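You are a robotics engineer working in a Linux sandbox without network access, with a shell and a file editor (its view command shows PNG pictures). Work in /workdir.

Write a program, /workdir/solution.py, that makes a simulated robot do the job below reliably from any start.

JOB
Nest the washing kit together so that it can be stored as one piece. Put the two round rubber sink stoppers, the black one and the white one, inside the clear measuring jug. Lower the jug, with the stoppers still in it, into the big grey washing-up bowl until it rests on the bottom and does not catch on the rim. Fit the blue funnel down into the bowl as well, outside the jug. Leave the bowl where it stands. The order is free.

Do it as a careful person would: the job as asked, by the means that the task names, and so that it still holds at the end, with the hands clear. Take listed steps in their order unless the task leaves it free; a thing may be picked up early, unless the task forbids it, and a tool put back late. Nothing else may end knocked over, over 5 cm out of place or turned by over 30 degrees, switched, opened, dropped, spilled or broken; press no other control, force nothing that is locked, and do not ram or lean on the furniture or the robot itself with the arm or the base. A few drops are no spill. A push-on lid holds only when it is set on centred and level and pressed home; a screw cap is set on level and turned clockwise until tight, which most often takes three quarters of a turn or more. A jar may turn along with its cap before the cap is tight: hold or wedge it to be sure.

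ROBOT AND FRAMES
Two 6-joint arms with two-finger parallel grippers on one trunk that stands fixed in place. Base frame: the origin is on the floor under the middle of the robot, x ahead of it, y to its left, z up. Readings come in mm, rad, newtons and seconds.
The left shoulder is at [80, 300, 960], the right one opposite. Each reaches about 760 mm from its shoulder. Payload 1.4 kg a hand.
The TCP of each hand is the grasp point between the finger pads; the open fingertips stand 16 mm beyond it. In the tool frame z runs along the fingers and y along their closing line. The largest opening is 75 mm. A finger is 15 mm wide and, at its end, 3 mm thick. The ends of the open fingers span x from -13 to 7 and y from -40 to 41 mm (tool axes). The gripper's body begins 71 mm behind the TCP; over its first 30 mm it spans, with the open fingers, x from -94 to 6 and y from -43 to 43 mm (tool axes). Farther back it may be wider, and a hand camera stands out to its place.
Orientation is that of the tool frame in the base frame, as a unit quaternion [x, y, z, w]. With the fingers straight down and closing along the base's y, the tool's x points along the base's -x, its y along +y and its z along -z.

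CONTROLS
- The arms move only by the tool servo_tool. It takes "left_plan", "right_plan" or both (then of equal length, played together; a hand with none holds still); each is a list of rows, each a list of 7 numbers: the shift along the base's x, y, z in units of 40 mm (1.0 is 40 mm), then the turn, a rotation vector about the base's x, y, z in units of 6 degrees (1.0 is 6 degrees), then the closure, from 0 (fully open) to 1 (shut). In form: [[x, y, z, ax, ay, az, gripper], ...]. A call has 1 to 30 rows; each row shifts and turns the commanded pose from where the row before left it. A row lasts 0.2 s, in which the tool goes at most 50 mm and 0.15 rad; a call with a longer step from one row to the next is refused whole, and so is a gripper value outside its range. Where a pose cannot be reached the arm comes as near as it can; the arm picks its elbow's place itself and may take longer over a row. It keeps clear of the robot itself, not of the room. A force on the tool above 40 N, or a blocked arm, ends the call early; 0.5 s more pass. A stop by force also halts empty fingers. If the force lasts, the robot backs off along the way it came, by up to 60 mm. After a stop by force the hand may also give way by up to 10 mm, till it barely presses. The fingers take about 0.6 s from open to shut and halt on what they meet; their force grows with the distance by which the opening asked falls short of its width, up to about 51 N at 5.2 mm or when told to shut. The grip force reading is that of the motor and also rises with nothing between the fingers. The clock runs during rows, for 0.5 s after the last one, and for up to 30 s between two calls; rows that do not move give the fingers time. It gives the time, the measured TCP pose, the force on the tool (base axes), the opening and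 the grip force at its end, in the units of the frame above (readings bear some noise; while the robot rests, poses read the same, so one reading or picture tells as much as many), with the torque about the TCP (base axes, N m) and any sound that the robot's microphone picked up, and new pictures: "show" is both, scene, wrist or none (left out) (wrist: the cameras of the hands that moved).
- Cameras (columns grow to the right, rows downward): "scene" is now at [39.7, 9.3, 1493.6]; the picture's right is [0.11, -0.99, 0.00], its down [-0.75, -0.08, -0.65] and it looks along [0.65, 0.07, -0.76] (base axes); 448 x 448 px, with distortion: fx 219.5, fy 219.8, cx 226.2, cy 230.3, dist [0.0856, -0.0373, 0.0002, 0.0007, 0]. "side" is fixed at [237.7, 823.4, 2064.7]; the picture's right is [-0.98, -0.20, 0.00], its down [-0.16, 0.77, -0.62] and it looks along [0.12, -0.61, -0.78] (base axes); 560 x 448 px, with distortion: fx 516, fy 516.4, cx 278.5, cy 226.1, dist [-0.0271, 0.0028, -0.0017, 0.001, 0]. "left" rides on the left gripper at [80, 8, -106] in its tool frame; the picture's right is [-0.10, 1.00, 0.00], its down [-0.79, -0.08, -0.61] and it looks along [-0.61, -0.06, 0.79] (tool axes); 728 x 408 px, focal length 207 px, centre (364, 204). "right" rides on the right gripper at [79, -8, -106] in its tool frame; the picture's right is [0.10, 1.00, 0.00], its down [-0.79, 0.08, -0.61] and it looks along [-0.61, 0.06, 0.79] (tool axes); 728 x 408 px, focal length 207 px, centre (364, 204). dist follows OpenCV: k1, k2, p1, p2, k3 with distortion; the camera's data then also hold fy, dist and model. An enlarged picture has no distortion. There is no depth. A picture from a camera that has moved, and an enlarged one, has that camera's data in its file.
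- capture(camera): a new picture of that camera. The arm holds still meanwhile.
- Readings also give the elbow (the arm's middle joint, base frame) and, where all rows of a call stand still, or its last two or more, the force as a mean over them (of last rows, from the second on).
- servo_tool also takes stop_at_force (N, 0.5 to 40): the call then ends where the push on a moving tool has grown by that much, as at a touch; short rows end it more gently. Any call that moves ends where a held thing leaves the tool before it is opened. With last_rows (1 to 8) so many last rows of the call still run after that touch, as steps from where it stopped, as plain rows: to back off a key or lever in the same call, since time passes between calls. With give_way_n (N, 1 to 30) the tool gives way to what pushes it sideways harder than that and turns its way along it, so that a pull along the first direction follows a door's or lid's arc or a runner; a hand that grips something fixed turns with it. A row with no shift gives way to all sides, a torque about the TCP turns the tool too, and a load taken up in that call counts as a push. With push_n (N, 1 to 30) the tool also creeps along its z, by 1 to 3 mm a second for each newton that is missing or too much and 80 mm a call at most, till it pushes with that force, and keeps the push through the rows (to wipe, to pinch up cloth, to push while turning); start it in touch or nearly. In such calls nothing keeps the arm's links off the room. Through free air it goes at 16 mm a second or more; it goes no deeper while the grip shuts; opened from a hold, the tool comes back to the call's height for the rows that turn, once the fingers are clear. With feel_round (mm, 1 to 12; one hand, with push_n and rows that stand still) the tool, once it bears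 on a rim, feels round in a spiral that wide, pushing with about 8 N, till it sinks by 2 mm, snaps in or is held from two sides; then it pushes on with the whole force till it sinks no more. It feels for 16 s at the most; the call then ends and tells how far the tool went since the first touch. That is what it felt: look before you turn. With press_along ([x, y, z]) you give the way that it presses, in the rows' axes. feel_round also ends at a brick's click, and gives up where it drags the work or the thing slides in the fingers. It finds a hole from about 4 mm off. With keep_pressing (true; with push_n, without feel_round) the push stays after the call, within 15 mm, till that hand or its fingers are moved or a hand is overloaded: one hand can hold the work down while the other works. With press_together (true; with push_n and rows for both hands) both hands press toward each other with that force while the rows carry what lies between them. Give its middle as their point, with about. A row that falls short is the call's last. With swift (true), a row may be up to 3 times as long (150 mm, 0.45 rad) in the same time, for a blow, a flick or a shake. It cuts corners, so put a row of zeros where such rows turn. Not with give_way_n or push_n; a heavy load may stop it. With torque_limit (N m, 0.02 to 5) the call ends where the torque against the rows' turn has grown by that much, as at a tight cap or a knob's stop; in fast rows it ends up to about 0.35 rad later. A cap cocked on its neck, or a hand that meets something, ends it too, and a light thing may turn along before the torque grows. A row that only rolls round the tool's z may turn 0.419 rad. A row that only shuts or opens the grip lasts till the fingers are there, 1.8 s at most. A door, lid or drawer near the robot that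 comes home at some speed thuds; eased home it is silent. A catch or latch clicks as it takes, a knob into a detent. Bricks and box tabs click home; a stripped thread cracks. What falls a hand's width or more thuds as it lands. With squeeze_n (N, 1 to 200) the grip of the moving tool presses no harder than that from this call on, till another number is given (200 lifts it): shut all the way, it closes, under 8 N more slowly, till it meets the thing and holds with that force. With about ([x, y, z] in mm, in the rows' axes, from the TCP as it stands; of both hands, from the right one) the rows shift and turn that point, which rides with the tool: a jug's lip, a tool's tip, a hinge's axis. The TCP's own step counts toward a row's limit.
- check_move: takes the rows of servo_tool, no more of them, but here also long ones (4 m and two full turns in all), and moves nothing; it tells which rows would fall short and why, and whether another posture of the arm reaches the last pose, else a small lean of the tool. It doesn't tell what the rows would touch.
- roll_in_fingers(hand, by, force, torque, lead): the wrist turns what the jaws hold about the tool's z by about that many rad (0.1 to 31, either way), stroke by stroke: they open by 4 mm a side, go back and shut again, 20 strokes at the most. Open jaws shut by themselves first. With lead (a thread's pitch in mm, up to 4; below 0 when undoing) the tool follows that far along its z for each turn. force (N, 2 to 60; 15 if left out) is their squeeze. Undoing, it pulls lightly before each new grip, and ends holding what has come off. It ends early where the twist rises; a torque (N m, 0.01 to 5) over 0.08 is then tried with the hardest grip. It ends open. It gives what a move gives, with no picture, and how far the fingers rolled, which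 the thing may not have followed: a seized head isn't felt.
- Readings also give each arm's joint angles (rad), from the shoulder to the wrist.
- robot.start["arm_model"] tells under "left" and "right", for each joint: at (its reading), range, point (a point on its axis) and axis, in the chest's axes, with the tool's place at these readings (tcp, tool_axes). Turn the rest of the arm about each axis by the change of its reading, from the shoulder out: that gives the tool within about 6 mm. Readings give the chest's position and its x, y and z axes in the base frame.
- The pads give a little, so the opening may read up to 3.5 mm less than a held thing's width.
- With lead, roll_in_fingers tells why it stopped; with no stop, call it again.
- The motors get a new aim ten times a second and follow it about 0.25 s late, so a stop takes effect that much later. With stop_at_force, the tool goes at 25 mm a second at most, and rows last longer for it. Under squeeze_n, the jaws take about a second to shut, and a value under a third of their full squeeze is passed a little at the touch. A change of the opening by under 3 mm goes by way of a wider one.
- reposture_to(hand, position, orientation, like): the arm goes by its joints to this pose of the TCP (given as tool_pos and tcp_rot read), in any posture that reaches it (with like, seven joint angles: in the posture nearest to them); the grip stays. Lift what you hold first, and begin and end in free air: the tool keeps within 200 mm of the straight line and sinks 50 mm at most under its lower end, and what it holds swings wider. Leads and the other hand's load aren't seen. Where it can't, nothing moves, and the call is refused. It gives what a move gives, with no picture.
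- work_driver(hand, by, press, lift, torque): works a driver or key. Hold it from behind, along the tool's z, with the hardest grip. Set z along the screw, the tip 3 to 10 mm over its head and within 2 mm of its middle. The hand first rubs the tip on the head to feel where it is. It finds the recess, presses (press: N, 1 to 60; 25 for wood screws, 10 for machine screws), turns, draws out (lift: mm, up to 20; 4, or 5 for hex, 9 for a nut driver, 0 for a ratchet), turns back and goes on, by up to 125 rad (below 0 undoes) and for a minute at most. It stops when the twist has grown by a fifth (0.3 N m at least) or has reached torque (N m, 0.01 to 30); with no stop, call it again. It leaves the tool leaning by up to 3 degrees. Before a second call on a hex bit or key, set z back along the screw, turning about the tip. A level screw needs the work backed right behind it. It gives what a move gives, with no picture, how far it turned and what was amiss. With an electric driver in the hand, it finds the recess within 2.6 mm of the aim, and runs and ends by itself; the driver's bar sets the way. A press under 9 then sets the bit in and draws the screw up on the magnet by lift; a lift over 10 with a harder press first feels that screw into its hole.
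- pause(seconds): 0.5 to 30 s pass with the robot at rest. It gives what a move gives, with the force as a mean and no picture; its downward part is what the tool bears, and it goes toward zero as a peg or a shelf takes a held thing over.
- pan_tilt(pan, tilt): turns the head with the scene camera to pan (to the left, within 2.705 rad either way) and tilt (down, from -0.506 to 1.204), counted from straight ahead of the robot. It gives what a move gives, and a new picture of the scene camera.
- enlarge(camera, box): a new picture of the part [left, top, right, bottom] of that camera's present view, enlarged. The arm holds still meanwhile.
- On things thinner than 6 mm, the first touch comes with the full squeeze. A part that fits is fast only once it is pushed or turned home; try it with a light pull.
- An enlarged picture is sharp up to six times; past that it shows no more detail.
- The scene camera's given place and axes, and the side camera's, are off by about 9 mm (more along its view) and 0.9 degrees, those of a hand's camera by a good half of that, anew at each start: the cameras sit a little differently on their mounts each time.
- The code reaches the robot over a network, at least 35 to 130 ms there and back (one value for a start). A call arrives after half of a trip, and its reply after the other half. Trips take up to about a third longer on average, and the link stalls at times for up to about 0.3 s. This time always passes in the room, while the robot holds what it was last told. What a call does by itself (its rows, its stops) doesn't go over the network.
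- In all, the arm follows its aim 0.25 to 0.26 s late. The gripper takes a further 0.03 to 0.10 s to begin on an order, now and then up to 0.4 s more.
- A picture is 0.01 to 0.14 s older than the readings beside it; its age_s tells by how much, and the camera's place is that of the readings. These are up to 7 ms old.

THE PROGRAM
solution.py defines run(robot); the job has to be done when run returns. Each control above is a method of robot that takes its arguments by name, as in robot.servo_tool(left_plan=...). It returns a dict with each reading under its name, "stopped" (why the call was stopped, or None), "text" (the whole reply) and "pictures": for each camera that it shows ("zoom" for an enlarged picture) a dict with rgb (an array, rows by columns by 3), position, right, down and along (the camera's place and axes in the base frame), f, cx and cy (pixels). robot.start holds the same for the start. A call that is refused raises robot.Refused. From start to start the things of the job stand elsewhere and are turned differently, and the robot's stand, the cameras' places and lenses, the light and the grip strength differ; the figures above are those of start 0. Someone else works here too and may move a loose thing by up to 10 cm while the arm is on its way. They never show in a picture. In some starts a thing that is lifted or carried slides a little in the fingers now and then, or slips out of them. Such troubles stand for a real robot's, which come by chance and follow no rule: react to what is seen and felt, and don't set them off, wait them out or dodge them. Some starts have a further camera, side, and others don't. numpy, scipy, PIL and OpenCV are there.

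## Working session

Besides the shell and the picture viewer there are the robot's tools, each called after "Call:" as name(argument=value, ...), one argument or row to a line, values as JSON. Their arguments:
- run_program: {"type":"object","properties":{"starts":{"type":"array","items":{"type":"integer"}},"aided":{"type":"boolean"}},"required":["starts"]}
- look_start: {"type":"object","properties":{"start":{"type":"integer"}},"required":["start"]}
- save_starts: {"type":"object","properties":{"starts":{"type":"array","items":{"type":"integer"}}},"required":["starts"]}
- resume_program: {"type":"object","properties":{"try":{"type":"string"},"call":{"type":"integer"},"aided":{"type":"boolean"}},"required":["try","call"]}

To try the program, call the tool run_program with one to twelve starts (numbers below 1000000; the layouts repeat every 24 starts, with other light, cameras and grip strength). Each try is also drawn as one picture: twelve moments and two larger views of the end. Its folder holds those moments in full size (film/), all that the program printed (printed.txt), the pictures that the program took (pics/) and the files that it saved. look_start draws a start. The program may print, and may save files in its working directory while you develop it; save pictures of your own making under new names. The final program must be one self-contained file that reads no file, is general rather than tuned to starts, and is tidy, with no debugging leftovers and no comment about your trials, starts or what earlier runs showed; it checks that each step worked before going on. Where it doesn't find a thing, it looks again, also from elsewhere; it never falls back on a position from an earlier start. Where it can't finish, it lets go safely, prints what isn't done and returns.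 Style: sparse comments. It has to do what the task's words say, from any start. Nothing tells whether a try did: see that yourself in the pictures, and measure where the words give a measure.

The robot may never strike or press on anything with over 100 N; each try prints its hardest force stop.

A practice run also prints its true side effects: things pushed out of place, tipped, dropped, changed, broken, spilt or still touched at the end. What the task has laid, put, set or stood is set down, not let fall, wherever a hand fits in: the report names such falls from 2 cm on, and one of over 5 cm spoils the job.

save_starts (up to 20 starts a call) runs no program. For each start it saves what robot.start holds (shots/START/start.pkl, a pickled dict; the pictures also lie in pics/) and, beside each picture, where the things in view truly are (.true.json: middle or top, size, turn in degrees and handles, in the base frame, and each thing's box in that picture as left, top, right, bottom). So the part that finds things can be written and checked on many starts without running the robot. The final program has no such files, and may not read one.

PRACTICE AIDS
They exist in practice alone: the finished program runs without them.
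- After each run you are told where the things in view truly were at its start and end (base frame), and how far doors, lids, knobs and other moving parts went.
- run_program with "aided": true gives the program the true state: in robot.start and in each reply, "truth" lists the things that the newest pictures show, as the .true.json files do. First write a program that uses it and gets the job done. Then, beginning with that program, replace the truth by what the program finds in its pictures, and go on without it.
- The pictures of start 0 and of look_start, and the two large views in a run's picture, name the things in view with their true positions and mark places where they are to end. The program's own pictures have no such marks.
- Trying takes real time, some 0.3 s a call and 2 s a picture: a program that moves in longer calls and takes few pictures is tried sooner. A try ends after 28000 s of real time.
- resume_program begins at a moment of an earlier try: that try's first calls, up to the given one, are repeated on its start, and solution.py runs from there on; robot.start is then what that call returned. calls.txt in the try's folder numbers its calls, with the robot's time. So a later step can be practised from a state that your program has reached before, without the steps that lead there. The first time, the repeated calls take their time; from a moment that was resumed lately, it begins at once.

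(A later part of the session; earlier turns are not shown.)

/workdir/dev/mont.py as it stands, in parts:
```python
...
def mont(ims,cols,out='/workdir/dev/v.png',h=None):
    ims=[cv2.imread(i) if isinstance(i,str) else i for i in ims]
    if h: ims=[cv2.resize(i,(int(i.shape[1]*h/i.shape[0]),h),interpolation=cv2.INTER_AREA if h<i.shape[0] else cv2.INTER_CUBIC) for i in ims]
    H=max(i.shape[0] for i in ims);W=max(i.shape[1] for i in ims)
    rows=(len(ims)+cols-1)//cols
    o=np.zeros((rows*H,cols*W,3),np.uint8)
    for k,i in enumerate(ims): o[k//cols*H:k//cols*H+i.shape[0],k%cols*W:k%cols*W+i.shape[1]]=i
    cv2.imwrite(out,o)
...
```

View /workdir/dev/v.png

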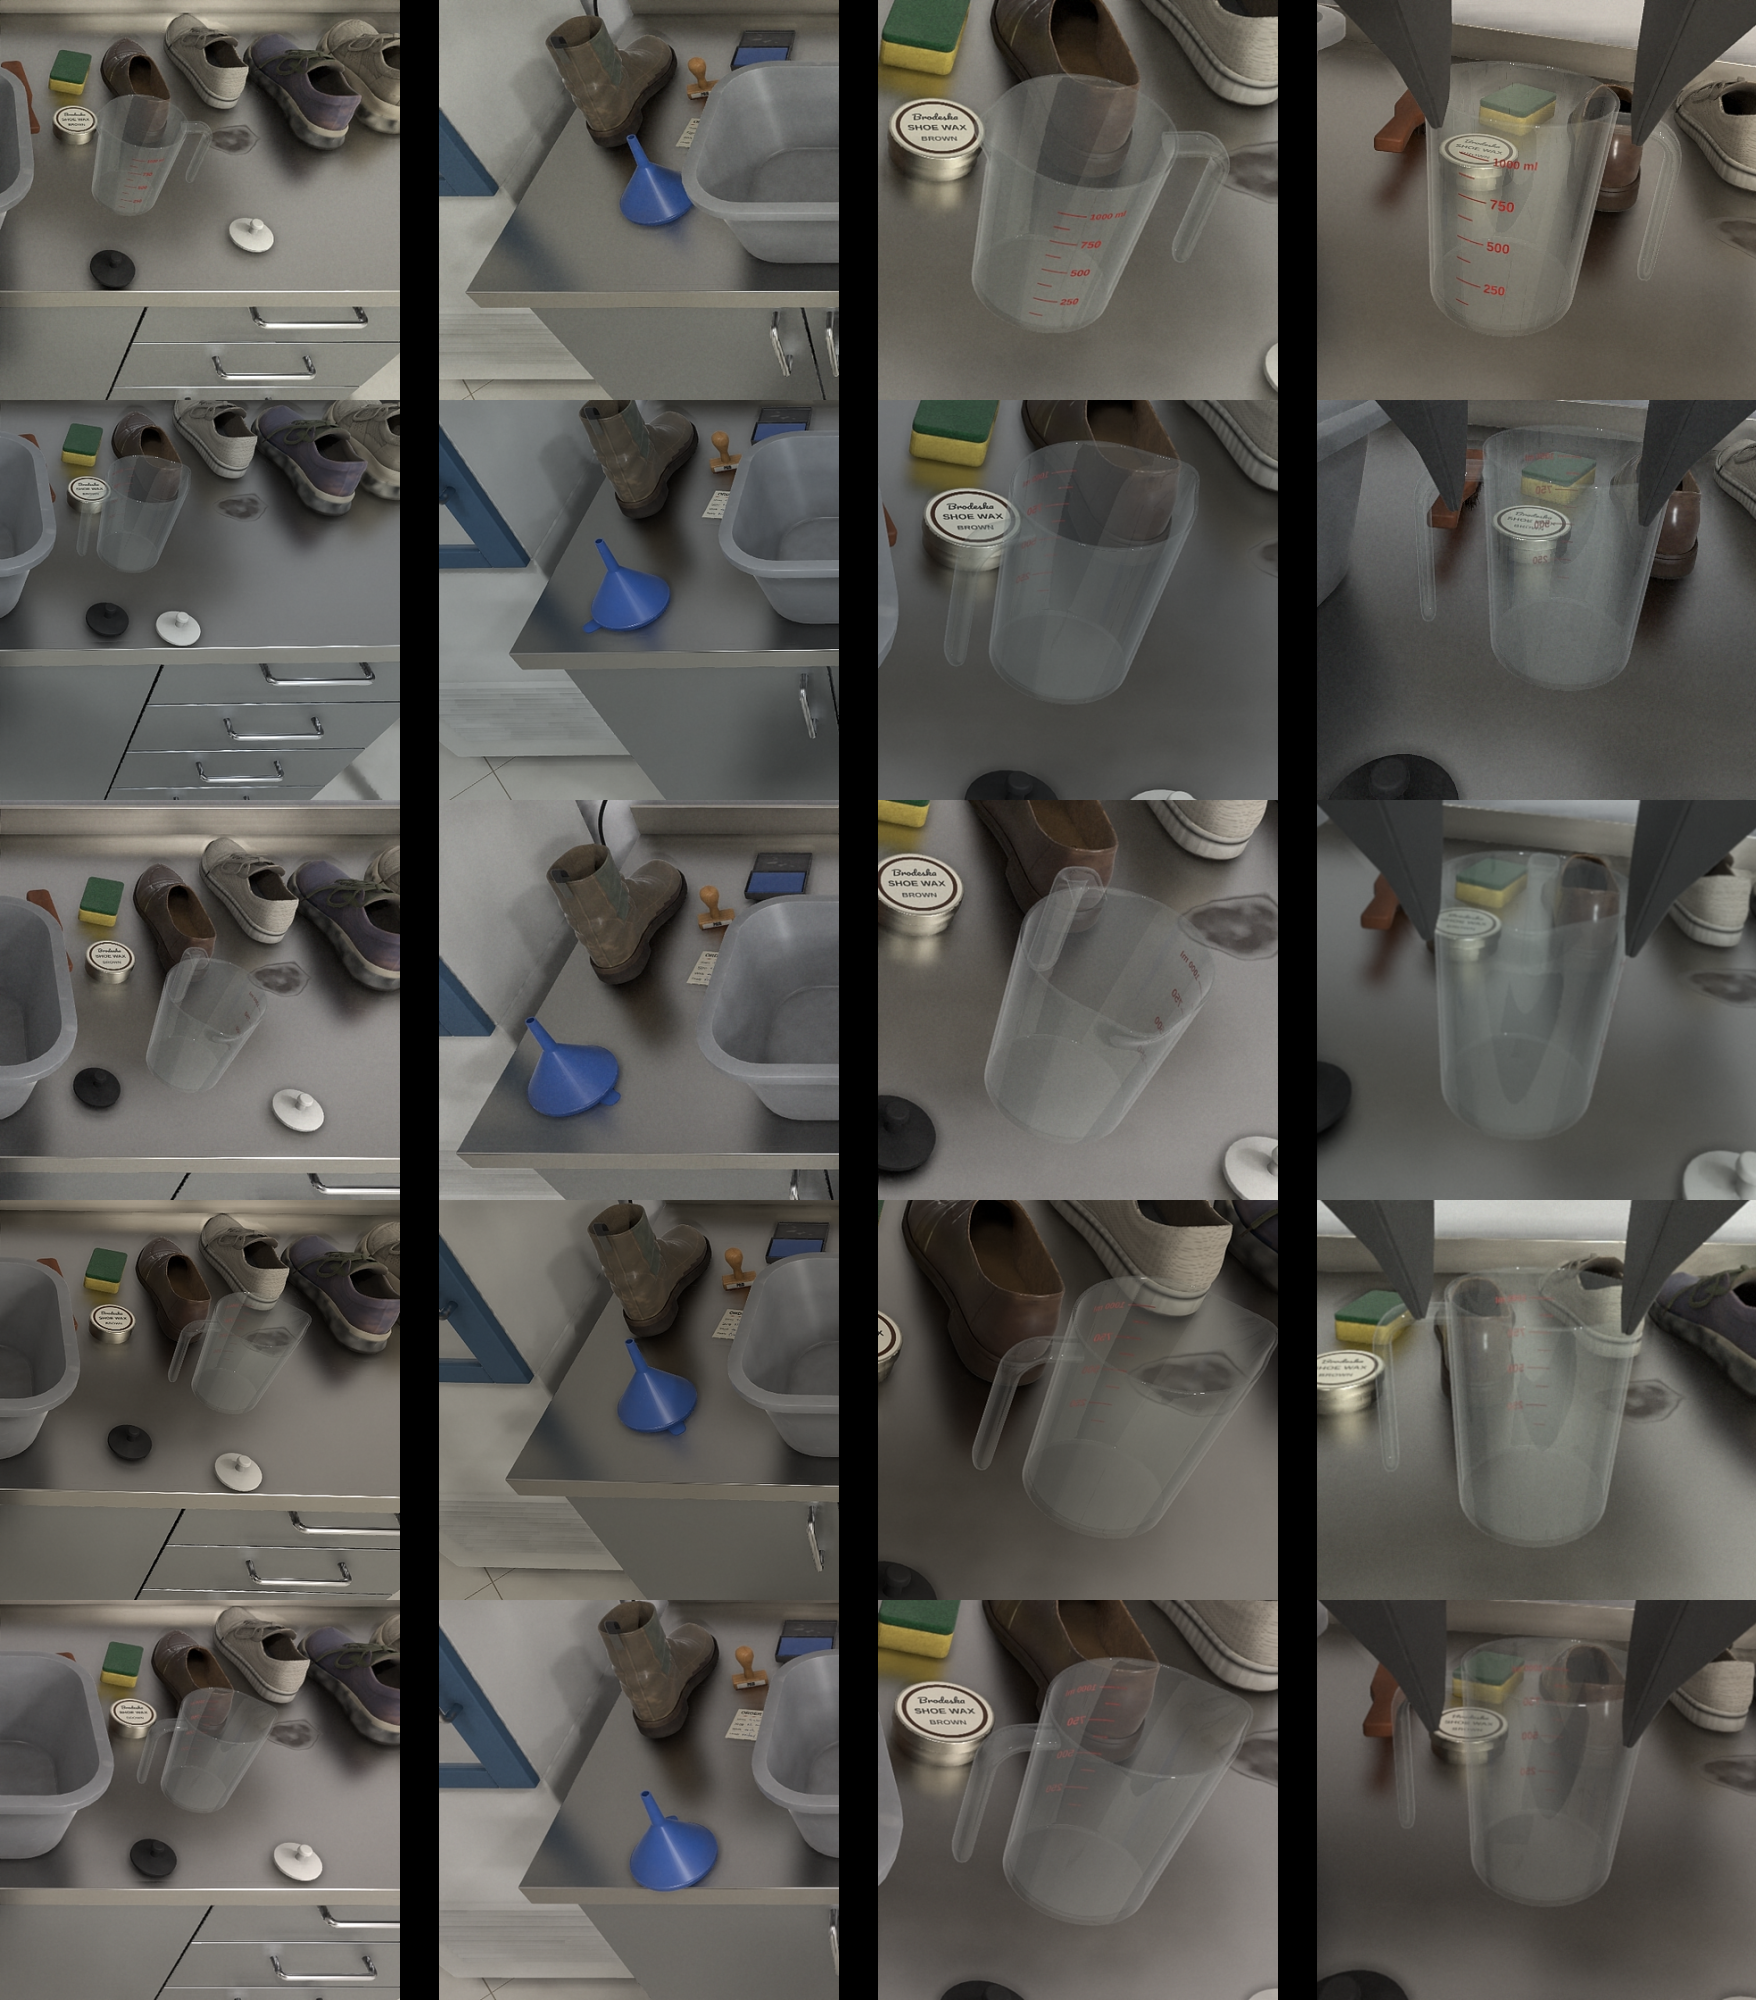

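View /workdir/runs/005_start12/film.png

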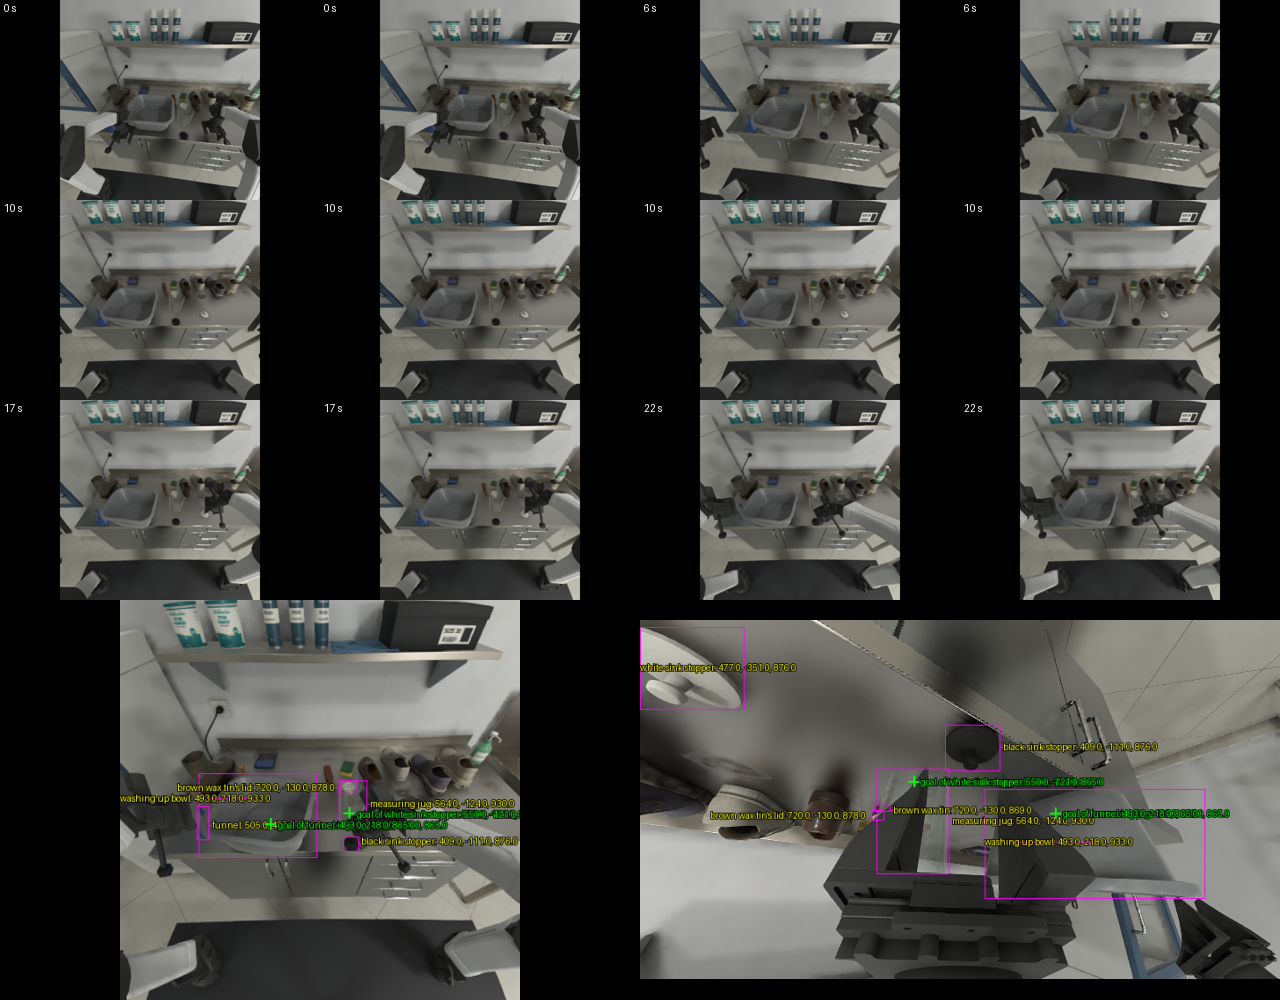

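```bash
cd /workdir/dev; cat > shapes.py <<'E'
from kin import *; from mont import mont
from scipy.ndimage import gaussian_filter1d
np.set_printoptions(precision=1,suppress=True,linewidth=200)
class View:
    def __init__(s,pic,blue=False):
        s.C=np.array(pic['position'],float); s.M=np.array([pic['right'],pic['down'],pic['along']],float); s.f=pic['f']; s.c=np.array([pic['cx'],pic['cy']])-0.5
        s.rgb=pic['rgb']; im=pic['rgb'].astype(np.float32)
        s.g=im[...,2]-im[...,0] if blue else im.mean(2)
    def proj(s,X):
        d=(X-s.C)@s.M.T; return s.c+s.f*d[...,:2]/d[...,2:]
def arc(r,z,a0,a1,n):
    a=np.linspace(a0,a1,n+1); return np.stack([r*np.cos(a),r*np.sin(a),z+0*a],-1)
def line(a,b,n): return np.linspace(a,b,n+1)
def limb(c,r0,z0,r1,z1):
    return np.arccos(np.clip((r0+(r1-r0)/(z1-z0)*(c[2]-z0))/np.hypot(c[0],c[1]),-1,1))
def sides(c,r0,z0,r1,z1,n):
    f=np.arctan2(c[1],c[0]); h=limb(c,r0,z0,r1,z1)
    return [line([r0*np.cos(a),r0*np.sin(a),z0],[r1*np.cos(a),r1*np.sin(a),z1],n) for a in (f-h,f+h)]
def stopper(c,s):
    z0,z1,rh,zh0,zh1=s; f=np.arctan2(c[1],c[0]); h=limb(c,31,0,31,1)
    return [arc(30.7,z0,f-h,f+h,24),arc(30.7,z1,f+h,f+2.7,10),arc(30.7,z1,f-2.7,f-h,10),arc(rh,zh1,f+1.3,f+2*np.pi-1.3,8),arc(rh,zh0,f-1.5,f+1.5,6)]
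def funnel(c,s):
    z0,r1,z1,r2,z2,r3,r4=s; f=np.arctan2(c[1],c[0]); h=limb(c,57,0,57,1)
    return [arc(57.5,z0,f-h,f+h,30),*sides(c,r1,15,r2,65,14),*sides(c,r3,85,r4,122,8),arc(r4,125,f+1.6,f+4.7,5)]
def jug(c,s):
    r0,r1,rb,zb,rs,ws,hx0,hx1,hw=s; f=np.arctan2(c[1],c[0]); h=limb(c,r0,0,r1,145)
    a=np.linspace(-np.pi,np.pi,61); r=59.5+rs*np.exp(-((np.pi-abs(a))/np.radians(ws))**2)
    rim=np.stack([r*np.cos(a),r*np.sin(a),144.5+0*a],-1)
    out=[rim,arc(rb,zb,f-h+.15,f+h-.15,24),*sides(c,r0,5,r1,115,20)]
    g=np.arctan2(c[1],c[0]-95); u=np.array([-np.sin(g),np.cos(g)]); ax=np.array([5.,hw]); e=ax**2*u/np.linalg.norm(ax*u)
    for k in (-1,1): out.append(line([hx0+k*e[0],k*e[1],45],[hx1+k*e[0],k*e[1],110],10))
    return out
def rrect(a,b,r,z,n=8,m=8):
    out=[]
    for k,(sx,sy) in enumerate(((1,1),(-1,1),(-1,-1),(1,-1))):
        out.append(arc(r,z,k*np.pi/2,(k+1)*np.pi/2,n)+[sx*(a-r),sy*(b-r),0])
    return np.vstack([np.vstack([out[k][:-1],line(out[k][-1],out[(k+1)%4][0],m)[:-1]]) for k in range(4)]+[out[0][:1]])
def bowl(c,s):
    ro,w,ri,zl,db,rb,dib,rib=s
    def seg(P,keep):
        return [P[i:i+2] for i in range(len(P)-1) if keep[i]]
    P=rrect(180,160,80,150); d=np.diff(P,axis=0); n=np.stack([d[:,1],-d[:,0]],-1); n/=np.linalg.norm(n,axis=1)[:,None]
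    v=np.round(c[:2]/50)*50 if 0 else C0[:2]; face=((v-P[:-1,:2])*n).sum(1)/np.linalg.norm(v)
    return seg(rrect(180,160,ro,150),face<-0.1)+seg(rrect(180,160,ro,zl),face>0.2)+[rrect(180-w,160-w,ri,150)]+seg(rrect(180-db,160-db,rb,1),face>0.4)+seg(rrect(180-dib,160-dib,rib,5),face<-0.6)
def fit(v,model,x,free,prior,W=14):
    global C0
    def pts(x):
        R=Rot.from_rotvec(np.radians([x[4],x[5],0])).as_matrix()@Rot.from_euler('z',x[3],degrees=True).as_matrix()
        cs=model((v.C-x[:3])@R,x[6:]); A=np.vstack([c[:-1] for c in cs]);B=np.vstack([c[1:] for c in cs])
        return v.proj(A@R.T+x[:3]),v.proj(B@R.T+x[:3])
    x=np.array(x,float); x0=x.copy(); C0=(v.C-x[:3])@Rot.from_euler('z',x[3],degrees=True).as_matrix()
    for sig in (W/2,W/3,W/5,2,1.5,1.2,1):
        a,b=pts(x); t=b-a; L=np.linalg.norm(t,axis=1)[:,None]; n=np.stack([t[:,1],-t[:,0]],-1)/L; m=(a+b)/2
        d=np.arange(-W-2,W+2.1,.5); k=np.linspace(-.4,.4,5)
        U=(m[:,None,None]+n[:,None,None]*d[None,:,None,None]+t[:,None,None]*k[None,None,:,None]).astype(np.float32).reshape(len(m),-1,2)
        P=cv2.remap(v.g,U[...,0],U[...,1],cv2.INTER_LINEAR,borderMode=cv2.BORDER_REPLICATE).reshape(len(m),len(d),-1).mean(2)
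        G=abs(gaussian_filter1d(P,1.6,axis=1,order=1))*2
        pk=(G>=np.roll(G,1,1))&(G>np.roll(G,-1,1)); S=pk*G**2/(G**2+4)*np.sqrt(G/(G+10))
        J=np.stack([((sum(pts(x+np.eye(len(x))[i]*.05))/2-m)*n).sum(1)/.05 for i in free],1)
        dx=np.zeros(len(free))
        for it in range(6):
            r=d[None]-(J@dx)[:,None]; w=S*np.exp(-r*r/2/sig**2); ws=w.sum(1); tgt=(w*d).sum(1)/(ws+1e-9); wt=ws/(ws+.08)
            Pm=np.diag(sig**2/np.array(prior,float)**2)
            dx=np.linalg.solve((J.T*wt)@J+Pm,(J.T*wt)@tgt-Pm@(x-x0)[free])
        x[free]+=dx
    return x,wt.mean(),pts(x)
def coarse(v,model,x,rng=36):
    gx=cv2.Sobel(cv2.GaussianBlur(v.g,(0,0),1.5),-1,1,0)/8;gy=cv2.Sobel(cv2.GaussianBlur(v.g,(0,0),1.5),-1,0,1)/8
    global C0
    x=np.array(x,float); R=Rot.from_euler('z',x[3],degrees=True).as_matrix(); C0=(v.C-x[:3])@R
    cs=model(C0,x[6:]); A=np.vstack([c[:-1] for c in cs])@R.T+x[:3];B=np.vstack([c[1:] for c in cs])@R.T+x[:3]
    g=np.arange(-rng,rng+.1,1); o=np.stack([*np.meshgrid(g,g),np.zeros((len(g),)*2)],-1).reshape(-1,1,3)
    a,b=v.proj(A+o),v.proj(B+o); t=b-a; t/=np.linalg.norm(t,axis=-1,keepdims=True); m=((a+b)/2).astype(np.float32)
    X=cv2.remap(gx,m[...,0],m[...,1],cv2.INTER_LINEAR);Y=cv2.remap(gy,m[...,0],m[...,1],cv2.INTER_LINEAR)
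    gn=X*t[...,1]-Y*t[...,0]; gt=X*t[...,0]+Y*t[...,1]
    sc=(gn**2/(gn**2+8*gt**2+2)).mean(1); x[:3]+=o[sc.argmax(),0]; return x
def draw(v,ab):
    im=cv2.resize(v.rgb[:,:,::-1],None,fx=1.3,fy=1.3); im=(255*(im/255.)**.7).astype(np.uint8)
    for p in (ab[0]+ab[1])/2: cv2.circle(im,tuple(np.round(((p+.5)*1.3-.5)*16).astype(int)),10,(0,255,255),-1,cv2.LINE_AA,4)
    return im
INIT={'jug':(jug,[50,58,49,1,11,17,93,95,9]),'black':(stopper,[10,14,8,30,36]),'white':(stopper,[10,14,8,30,36]),'funnel':(funnel,[1,52,0,16,0,8,5.5]),'bowl':(bowl,[80,17,63,143,42,45,46,42])}
def base(n,t):
    a=np.radians(t['yaw']); off={'jug':15,'funnel':10}.get(n,0)
    return [t['centre'][0]-off*np.cos(a),t['centre'][1]-off*np.sin(a),858,t['yaw'],0,0]
if __name__=='__main__':
    ims=[]
    for n,(model,s0) in INIT.items():
        res=[]
        for s in (1,4,5,6,8,10,14,19):
            log=pickle.load(open(f'../runs/005_start{s}/log.pkl','rb'))
            cam,tag,r,p,T=[l for l in log if l[0]=='scene' and l[1]==n][0]
            v=View(p,n=='funnel'); b=base(n,T[n]); x=coarse(v,model,b+s0)
            x,q,ab=fit(v,model,x,[0,1,2,3]+list(range(6,6+len(s0))),[20,20,10,3]+[3]*len(s0),W=10)
            print(n,s,'%.2f'%q,x[:4]-b[:4],x[6:]); res.append(x[6:])
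            if s in (4,14): ims.append(draw(v,ab))
        print('   median',np.median(res,0))
    mont(ims,4)
E
python3 shapes.py
```

```text
jug 1 0.88 [  4.2  -4.6 -12.9  -0.9] [51.2 58.5 50.8 -1.3 11.3 16.4 92.8 95.3  9.4]
jug 4 0.85 [10.2  0.2  2.2  1.3] [49.4 58.3 50.8  5.6 13.6 18.  93.7 95.1 10.1]
jug 5 0.85 [12.8 13.9  4.3  0.1] [50.3 57.9 49.7  0.8 11.9 17.5 92.6 95.1 12.4]
jug 6 0.85 [  7.6  -1.7 -11.9   1.4] [51.9 59.1 51.4  5.4 12.9 19.5 90.7 93.6 11.9]
jug 8 0.80 [  9.8 -22.5 -30.7  -0.9] [51.2 58.1 52.   1.9 11.8 22.4 94.2 95.3  9.8]
jug 10 0.86 [ -8.5 -13.7  -4.1  -0.4] [50.8 57.9 50.4 -0.1 11.9 16.2 94.3 96.3 12.9]
jug 14 0.88 [-9.   3.5  9.3 -0.1] [50.9 58.  50.4 -0.4 12.8 15.7 94.1 95.8 12.5]
jug 19 0.87 [10.9  7.  -8.3  0.3] [50.9 58.5 50.3 -1.  11.7 19.4 93.3 96.6 10.3]
   median [50.9 58.2 50.6  0.3 11.9 17.7 93.5 95.3 11.1]
black 1 0.80 [-5.3 -0.7 -4.9 -0. ] [ 8.2 11.9  8.6 30.8 38.7]
black 4 0.80 [ 4.6 -1.7  3.7 -0. ] [11.3 11.6  8.7 30.5 36.8]
black 5 0.82 [13.  12.4  1.9 -0. ] [ 8.6 13.2  8.8 31.8 36.6]
black 6 0.79 [-5.5  6.5  0.2  0. ] [ 9.5 12.9  8.8 32.2 35.3]
black 8 0.80 [-12.3 -12.5 -12.7   0. ] [ 9.1 11.8  8.  31.1 36.8]
black 10 0.80 [-8.7 -8.3 -1.  -0. ] [ 9.  12.8  8.5 31.6 36.5]
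black 14 0.78 [-14.3   5.6  12.9  -0. ] [ 9.1 12.9  8.4 31.5 37.6]
black 19 0.82 [ 4.6 11.  -4.3 -0. ] [ 8.9 12.6  8.6 31.4 36.8]
   median [ 9.  12.7  8.6 31.5 36.8]
white 1 0.88 [-4.6  0.3 -6.4 -0. ] [ 8.8 12.6  8.6 31.8 36.2]
white 4 0.88 [ 8.8 -1.6  4.8  0. ] [ 8.7 13.3  7.9 31.2 37.2]
white 5 0.88 [17.8 10.9 -1.8  0. ] [ 8.5 13.3  8.4 31.4 36.7]
white 6 0.89 [-5.   6.8 -0.7 -0. ] [11.7 11.7  8.5 31.2 35.3]
white 8 0.87 [ -9.9 -13.2 -13.   -0. ] [11.6 11.3  7.9 30.1 35.8]
white 10 0.88 [-11.2  -6.7  -2.5  -0. ] [ 8.9 12.7  8.6 31.8 36.5]
white 14 0.89 [-13.3   6.1  10.4   0. ] [ 9.2 12.9  8.7 32.3 36.6]
white 19 0.89 [ 5.  11.3 -6.3  0. ] [ 8.8 12.6  8.6 31.8 36.3]
   median [ 8.9 12.6  8.5 31.6 36.4]
funnel 1 0.83 [  1.6  -0.7 -13.1  -0. ] [-0.3 50.   0.  13.4  0.   7.8  6.1]
funnel 4 0.81 [-1.  -0.5 -9.5 -0. ] [ 0.3 49.5  0.  13.4  0.   7.7  6.1]
funnel 5 0.86 [ 8.5 11.4 -2.4  0. ] [ 1.3 50.7  0.  14.   0.   7.7  6. ]
funnel 6 0.87 [ 3.9  8.1 -7.2 -0. ] [-0.7 49.8  0.  13.3  0.   7.7  6. ]
funnel 8 0.88 [ -2.3 -16.5 -27.7  -0. ] [-0.3 48.2  0.  12.7  0.   7.6  6.1]
funnel 10 0.87 [14.2 -8.1 -5.3  0. ] [-0.5 50.6  0.  13.6  0.   7.7  6.1]
funnel 14 0.89 [-8.8  6.8 11.5  0. ] [-0.6 50.9  0.  14.   0.   7.8  6.1]
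funnel 19 0.87 [12.2 11.8 -6.6 -0. ] [-0.6 51.   0.  13.6  0.   7.7  6.1]
   median [-0.4 50.3  0.  13.5  0.   7.7  6.1]
bowl 1 0.85 [ -0.2  -2.3 -11.7  -0. ] [ 85.   18.   66.5 148.9  40.   49.6  42.8  41.9]
bowl 4 0.82 [ 8.2  1.7 -8.9  1.3] [ 84.   17.1  66.4 147.9  38.7  49.4  42.8  43.1]
bowl 5 0.84 [13.9 13.  -2.   0.7] [ 83.2  17.2  66.6 147.5  40.1  50.1  41.7  46.7]
bowl 6 0.84 [ 1.8  5.  -6.5 -0.1] [ 84.2  17.5  67.8 148.8  38.9  47.7  45.   45.3]
bowl 8 0.62 [-19.5  -8.4  -6.2   0.3] [ 84.   18.9  67.5 140.1  41.9  50.8  49.4  42.6]
bowl 10 0.83 [  2.3 -12.4  -4.1  -1.5] [ 84.4  17.4  66.9 148.2  39.6  47.1  42.8  44.5]
bowl 14 0.82 [-11.7   3.5  12.4  -0.3] [ 85.3  17.7  66.9 148.7  40.   49.8  43.2  43.9]
bowl 19 0.81 [ 7.6  8.3 -4.8  0.3] [ 84.8  17.6  67.3 148.1  37.   44.9  42.5  42.4]
   median [ 84.3  17.5  66.9 148.2  39.8  49.5  42.8  43.5]
```

View /workdir/dev/v.png

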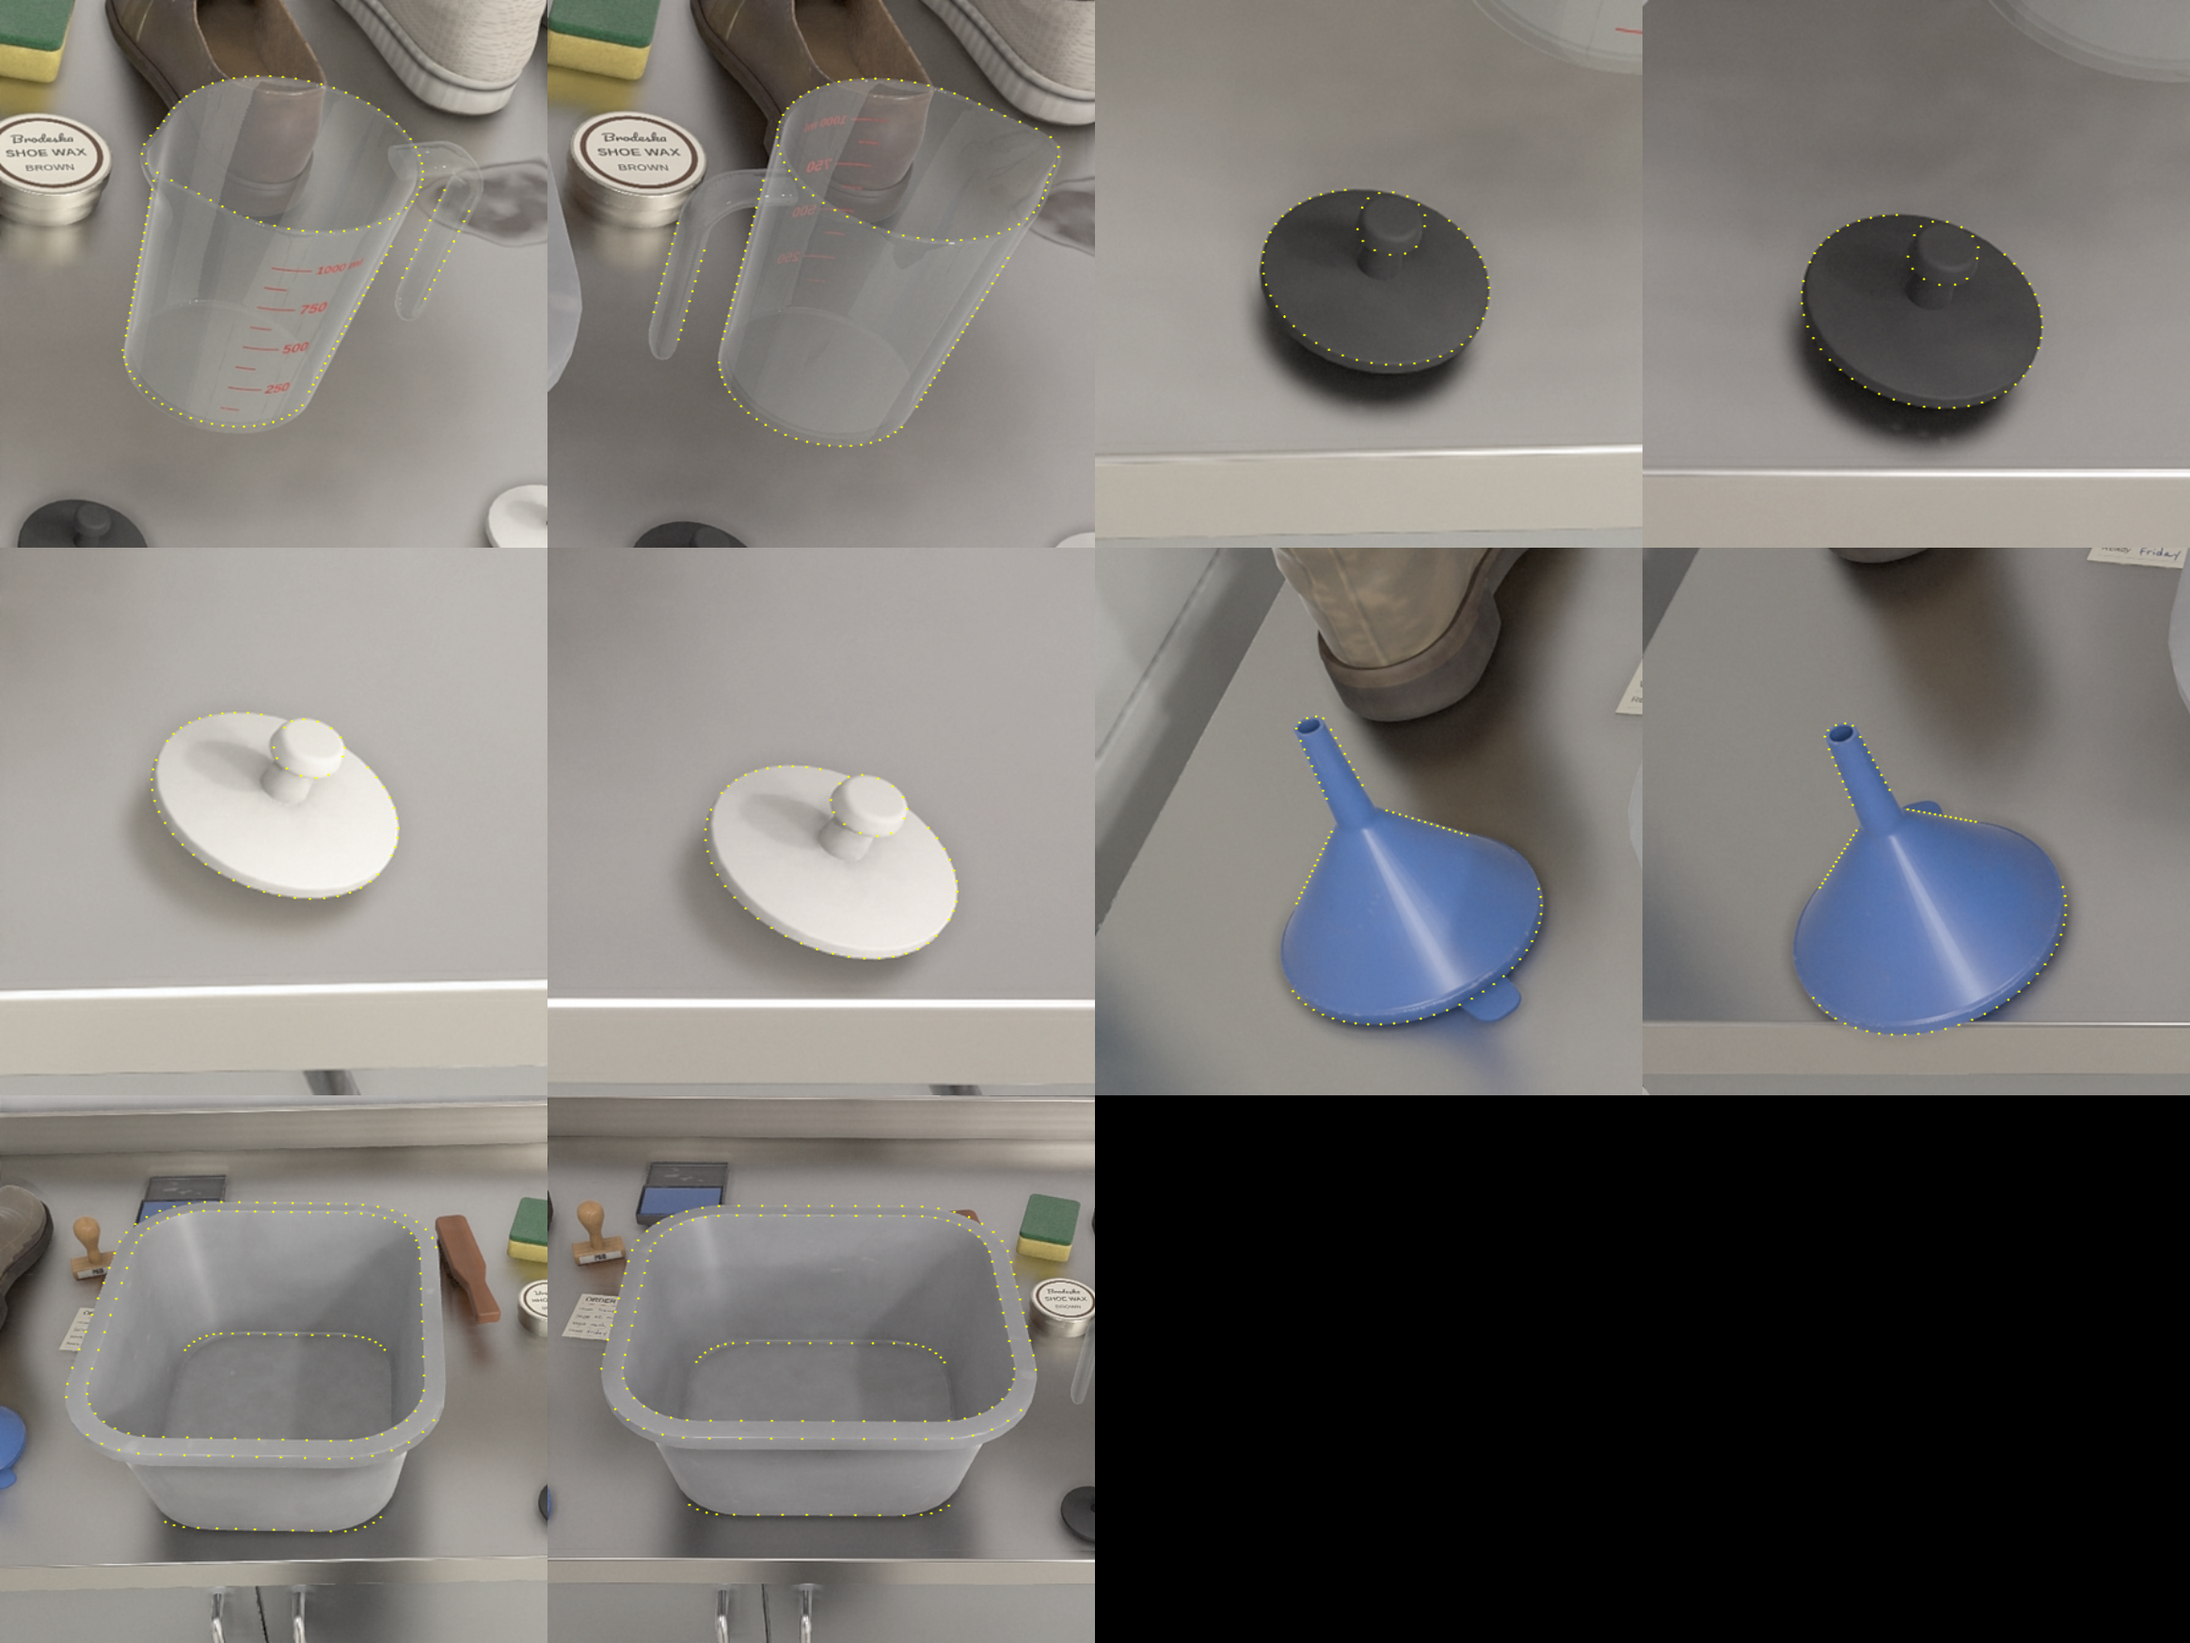

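```bash
cd /workdir/dev; cat > t2.py <<'E'
from shapes import *
S={'jug':[51,58.2,50.6,0,12,18,93.5,95.3,11],'black':[8.9,12.7,8.6,31.6,36.5],'white':[8.9,12.7,8.6,31.6,36.5],'funnel':[0,50.5,0,13.6,0,7.7,6.1]}
ims=[];ims2=[]
for s in (1,4,5,6,8,10,14,19):
    log=pickle.load(open(f'../runs/005_start{s}/log.pkl','rb'))
    for n in S:
        L=[l for l in log if l[0]!='scene' and l[1]==n]
        cam,tag,r,p,T=L[1]; model=INIT[n][0]
        v=View(p,n=='funnel'); b=base(n,T[n]); x=coarse(v,model,b+S[n],45)
        x,q,ab=fit(v,model,x,[0,1,2,3,4,5],[20,20,20,3,3,3],W=16)
        x,q,ab=fit(v,model,x,[0,1,2,3,4,5],[20,20,20,3,3,3],W=8)
        R=Rot.from_quat(r[cam+'_tcp_rot']).as_matrix()
        print(s,n,'%.2f'%q,x[:6]-b[:6],'tool',(x[:3]-b[:3])@R,'cam',(p['position']-r[cam+'_tool_pos'])@R,L[0][3]['f'],np.round(p['along']@R,3).tolist())
        if s in (1,6,10): ims.append(draw(v,ab)[:,170:780])
        if n=='jug' or (n=='funnel' and s<6): ims2.append(cv2.resize(L[0][3]['rgb'][150:408,190:540,::-1],None,fx=1.3,fy=1.3))
mont(ims,4,h=400); mont(ims2,4,'v2.png')
E
python3 t2.py
```

```text
1 jug 0.85 [ 5.8  4.6  0.8 -9.   2.6  0. ] tool [-5.4  4.2  2.9] cam [  79.3   -7.2 -106.3] 207.0 [-0.61, 0.06, 0.79]
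1 black 0.88 [ 1.   2.9 -0.1 -0.   2.8  0.5] tool [-1.3  2.6  0.9] cam [  79.6   -7.  -106.8] 207.0 [-0.609, 0.059, 0.791]
1 white 0.91 [ 2.6 -1.  -0.3  0.   2.3 -0.7] tool [-2.2 -0.5  1.7] cam [  80.    -7.4 -106.7] 207.0 [-0.609, 0.06, 0.791]
1 funnel 0.89 [11.4  8.7 13.5  0.   1.2 -2.5] tool [-18.2   7.1  -2.2] cam [  79.9    7.  -106.9] 207.0 [-0.609, -0.059, 0.791]
4 jug 0.80 [ 8.5 -5.9 -7.8 -6.4 -0.8 -1.2] tool [-2.6 -5.5 11.4] cam [  80.9   -8.  -104.7] 207.0 [-0.61, 0.06, 0.79]
4 black 0.89 [-1.8 -3.3 -6.3  0.  -0.2 -0.5] tool [ 5.2 -2.9  4.2] cam [  80.6   -8.  -104.8] 207.0 [-0.608, 0.061, 0.792]
4 white 0.91 [-4.5 -4.6 -6.4  0.  -0.9 -0.2] tool [ 5.9 -5.6  3.9] cam [  80.5   -8.7 -104.5] 207.0 [-0.609, 0.056, 0.791]
4 funnel 0.87 [ 2.6  1.9  6.4 -0.   0.6 -0.9] tool [-6.3  1.4 -3. ] cam [  79.2    9.  -106.4] 207.0 [-0.608, -0.06, 0.792]
5 jug 0.65 [34.6 -2.9  4.  -4.1  0.4 -5.4] tool [-30.4  -4.4  16.6] cam [  76.9   -7.3 -107.8] 207.0 [-0.615, 0.06, 0.786]
5 black 0.53 [ 8.8  1.6  7.7  0.   0.5 -1.5] tool [-11.6   0.3  -2.1] cam [  78.9   -7.3 -106. ] 207.0 [-0.607, 0.062, 0.792]
5 white 0.90 [14.4 -7.5 15.  -0.   0.1 -4.5] tool [-20.   -7.2  -5.9] cam [  78.7   -7.7 -106.2] 207.0 [-0.607, 0.059, 0.792]
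5 funnel 0.88 [13.2  3.  30.4 -0.   1.6 -5.8] tool [-30.1   0.3 -14.1] cam [  79.5    8.7 -107. ] 207.0 [-0.608, -0.062, 0.792]
6 jug 0.72 [ 9.   9.  12.1  1.1  2.5 -1.7] tool [-14.1   9.2  -5. ] cam [  80.    -8.2 -106.8] 207.0 [-0.609, 0.059, 0.791]
6 black 0.81 [ 0.3  8.9  6.2  0.   3.4 -1.5] tool [-5.4  8.5 -4. ] cam [  80.    -8.5 -106.9] 207.0 [-0.608, 0.06, 0.792]
6 white 0.88 [ 5.4 -2.7  5.9  0.   1.5 -2.8] tool [-8.2 -0.8 -2.1] cam [  79.8   -8.6 -106.4] 207.0 [-0.609, 0.058, 0.791]
6 funnel 0.87 [-6.2 -5.7  1.8 -0.  -0.4  1.4] tool [ 4.8 -3.5 -6.3] cam [  78.2    6.8 -105.5] 207.0 [-0.608, -0.062, 0.791]
8 jug 0.74 [12.5  3.2  6.2 -2.9 -2.8  1.4] tool [-13.6   3.6   2.1] cam [  79.6   -7.3 -106.4] 207.0 [-0.611, 0.061, 0.79]
8 black 0.88 [ 4.3  4.1  1.1  0.  -3.1 -2.7] tool [-4.5  3.8  1.3] cam [  79.9   -6.9 -106.5] 207.0 [-0.609, 0.06, 0.791]
8 white 0.91 [ 3.1 -2.9  2.1  0.  -4.3 -1.4] tool [-4.3 -1.9  0.1] cam [  79.8   -7.3 -106.9] 207.0 [-0.609, 0.057, 0.792]
8 funnel 0.71 [-3.2  0.2 -6.1  0.   2.1  0.8] tool [6.4 0.2 2.5] cam [  80.4    6.4 -106.8] 207.0 [-0.61, -0.059, 0.79]
10 jug 0.81 [-0.9 12.6  0.   4.  -0.7  0.9] tool [ 2.  12.4 -1.5] cam [  79.4   -8.7 -106.7] 207.0 [-0.61, 0.058, 0.79]
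10 black 0.86 [-3.5  3.7  0.4  0.  -0.3  0.5] tool [ 2.3  4.2 -1.9] cam [  79.6   -8.5 -106.9] 207.0 [-0.609, 0.059, 0.791]
10 white 0.91 [-2.2  3.5  1.2  0.  -0.3  0.4] tool [ 1.7  3.2 -2.3] cam [  79.8   -8.6 -106.4] 207.0 [-0.609, 0.058, 0.791]
10 funnel 0.85 [12.7 -7.1 11.6 -0.  -2.5 -2.9] tool [-16.4  -8.8  -1.4] cam [  78.     7.5 -105.5] 207.0 [-0.608, -0.063, 0.791]
14 jug 0.81 [20.   6.9 15.8 10.5  0.1 -3.9] tool [-25.1   8.2  -1.6] cam [  79.3   -7.3 -106.6] 207.0 [-0.61, 0.059, 0.79]
14 black 0.85 [10.6  5.3  4.6  0.   1.2 -4.1] tool [-11.9   4.3   1.4] cam [  79.4   -6.7 -106.5] 207.0 [-0.61, 0.06, 0.79]
14 white 0.91 [10.3 -5.3  5.9  0.  -0.8 -4.1] tool [-12.8  -1.8   0.8] cam [  79.7   -7.3 -106.7] 207.0 [-0.609, 0.06, 0.791]
14 funnel 0.73 [-1.2  0.3 -4.5  0.   1.6  0.7] tool [3.8 0.3 2.8] cam [  80.2    7.3 -107.5] 207.0 [-0.61, -0.06, 0.79]
19 jug 0.81 [ 1.8  2.6  7.9  0.6  0.9 -0.5] tool [-6.   2.7 -5.5] cam [  79.6   -6.3 -106.4] 207.0 [-0.609, 0.063, 0.791]
19 black 0.83 [-0.2 -1.   5.6  0.   1.  -0.4] tool [-2.6 -1.  -5. ] cam [  79.7   -6.2 -106.4] 207.0 [-0.609, 0.06, 0.791]
19 white 0.90 [-1.6 -3.   5.8 -0.   0.5 -0.9] tool [-2.3 -3.3 -5.3] cam [  80.2   -7.  -106.7] 207.0 [-0.609, 0.062, 0.79]
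19 funnel 0.88 [ 5.1 -7.8 14.2  0.  -0.7 -1.8] tool [-12.9  -7.9  -7.7] cam [  80.2    6.5 -107. ] 207.0 [-0.61, -0.06, 0.79]
```

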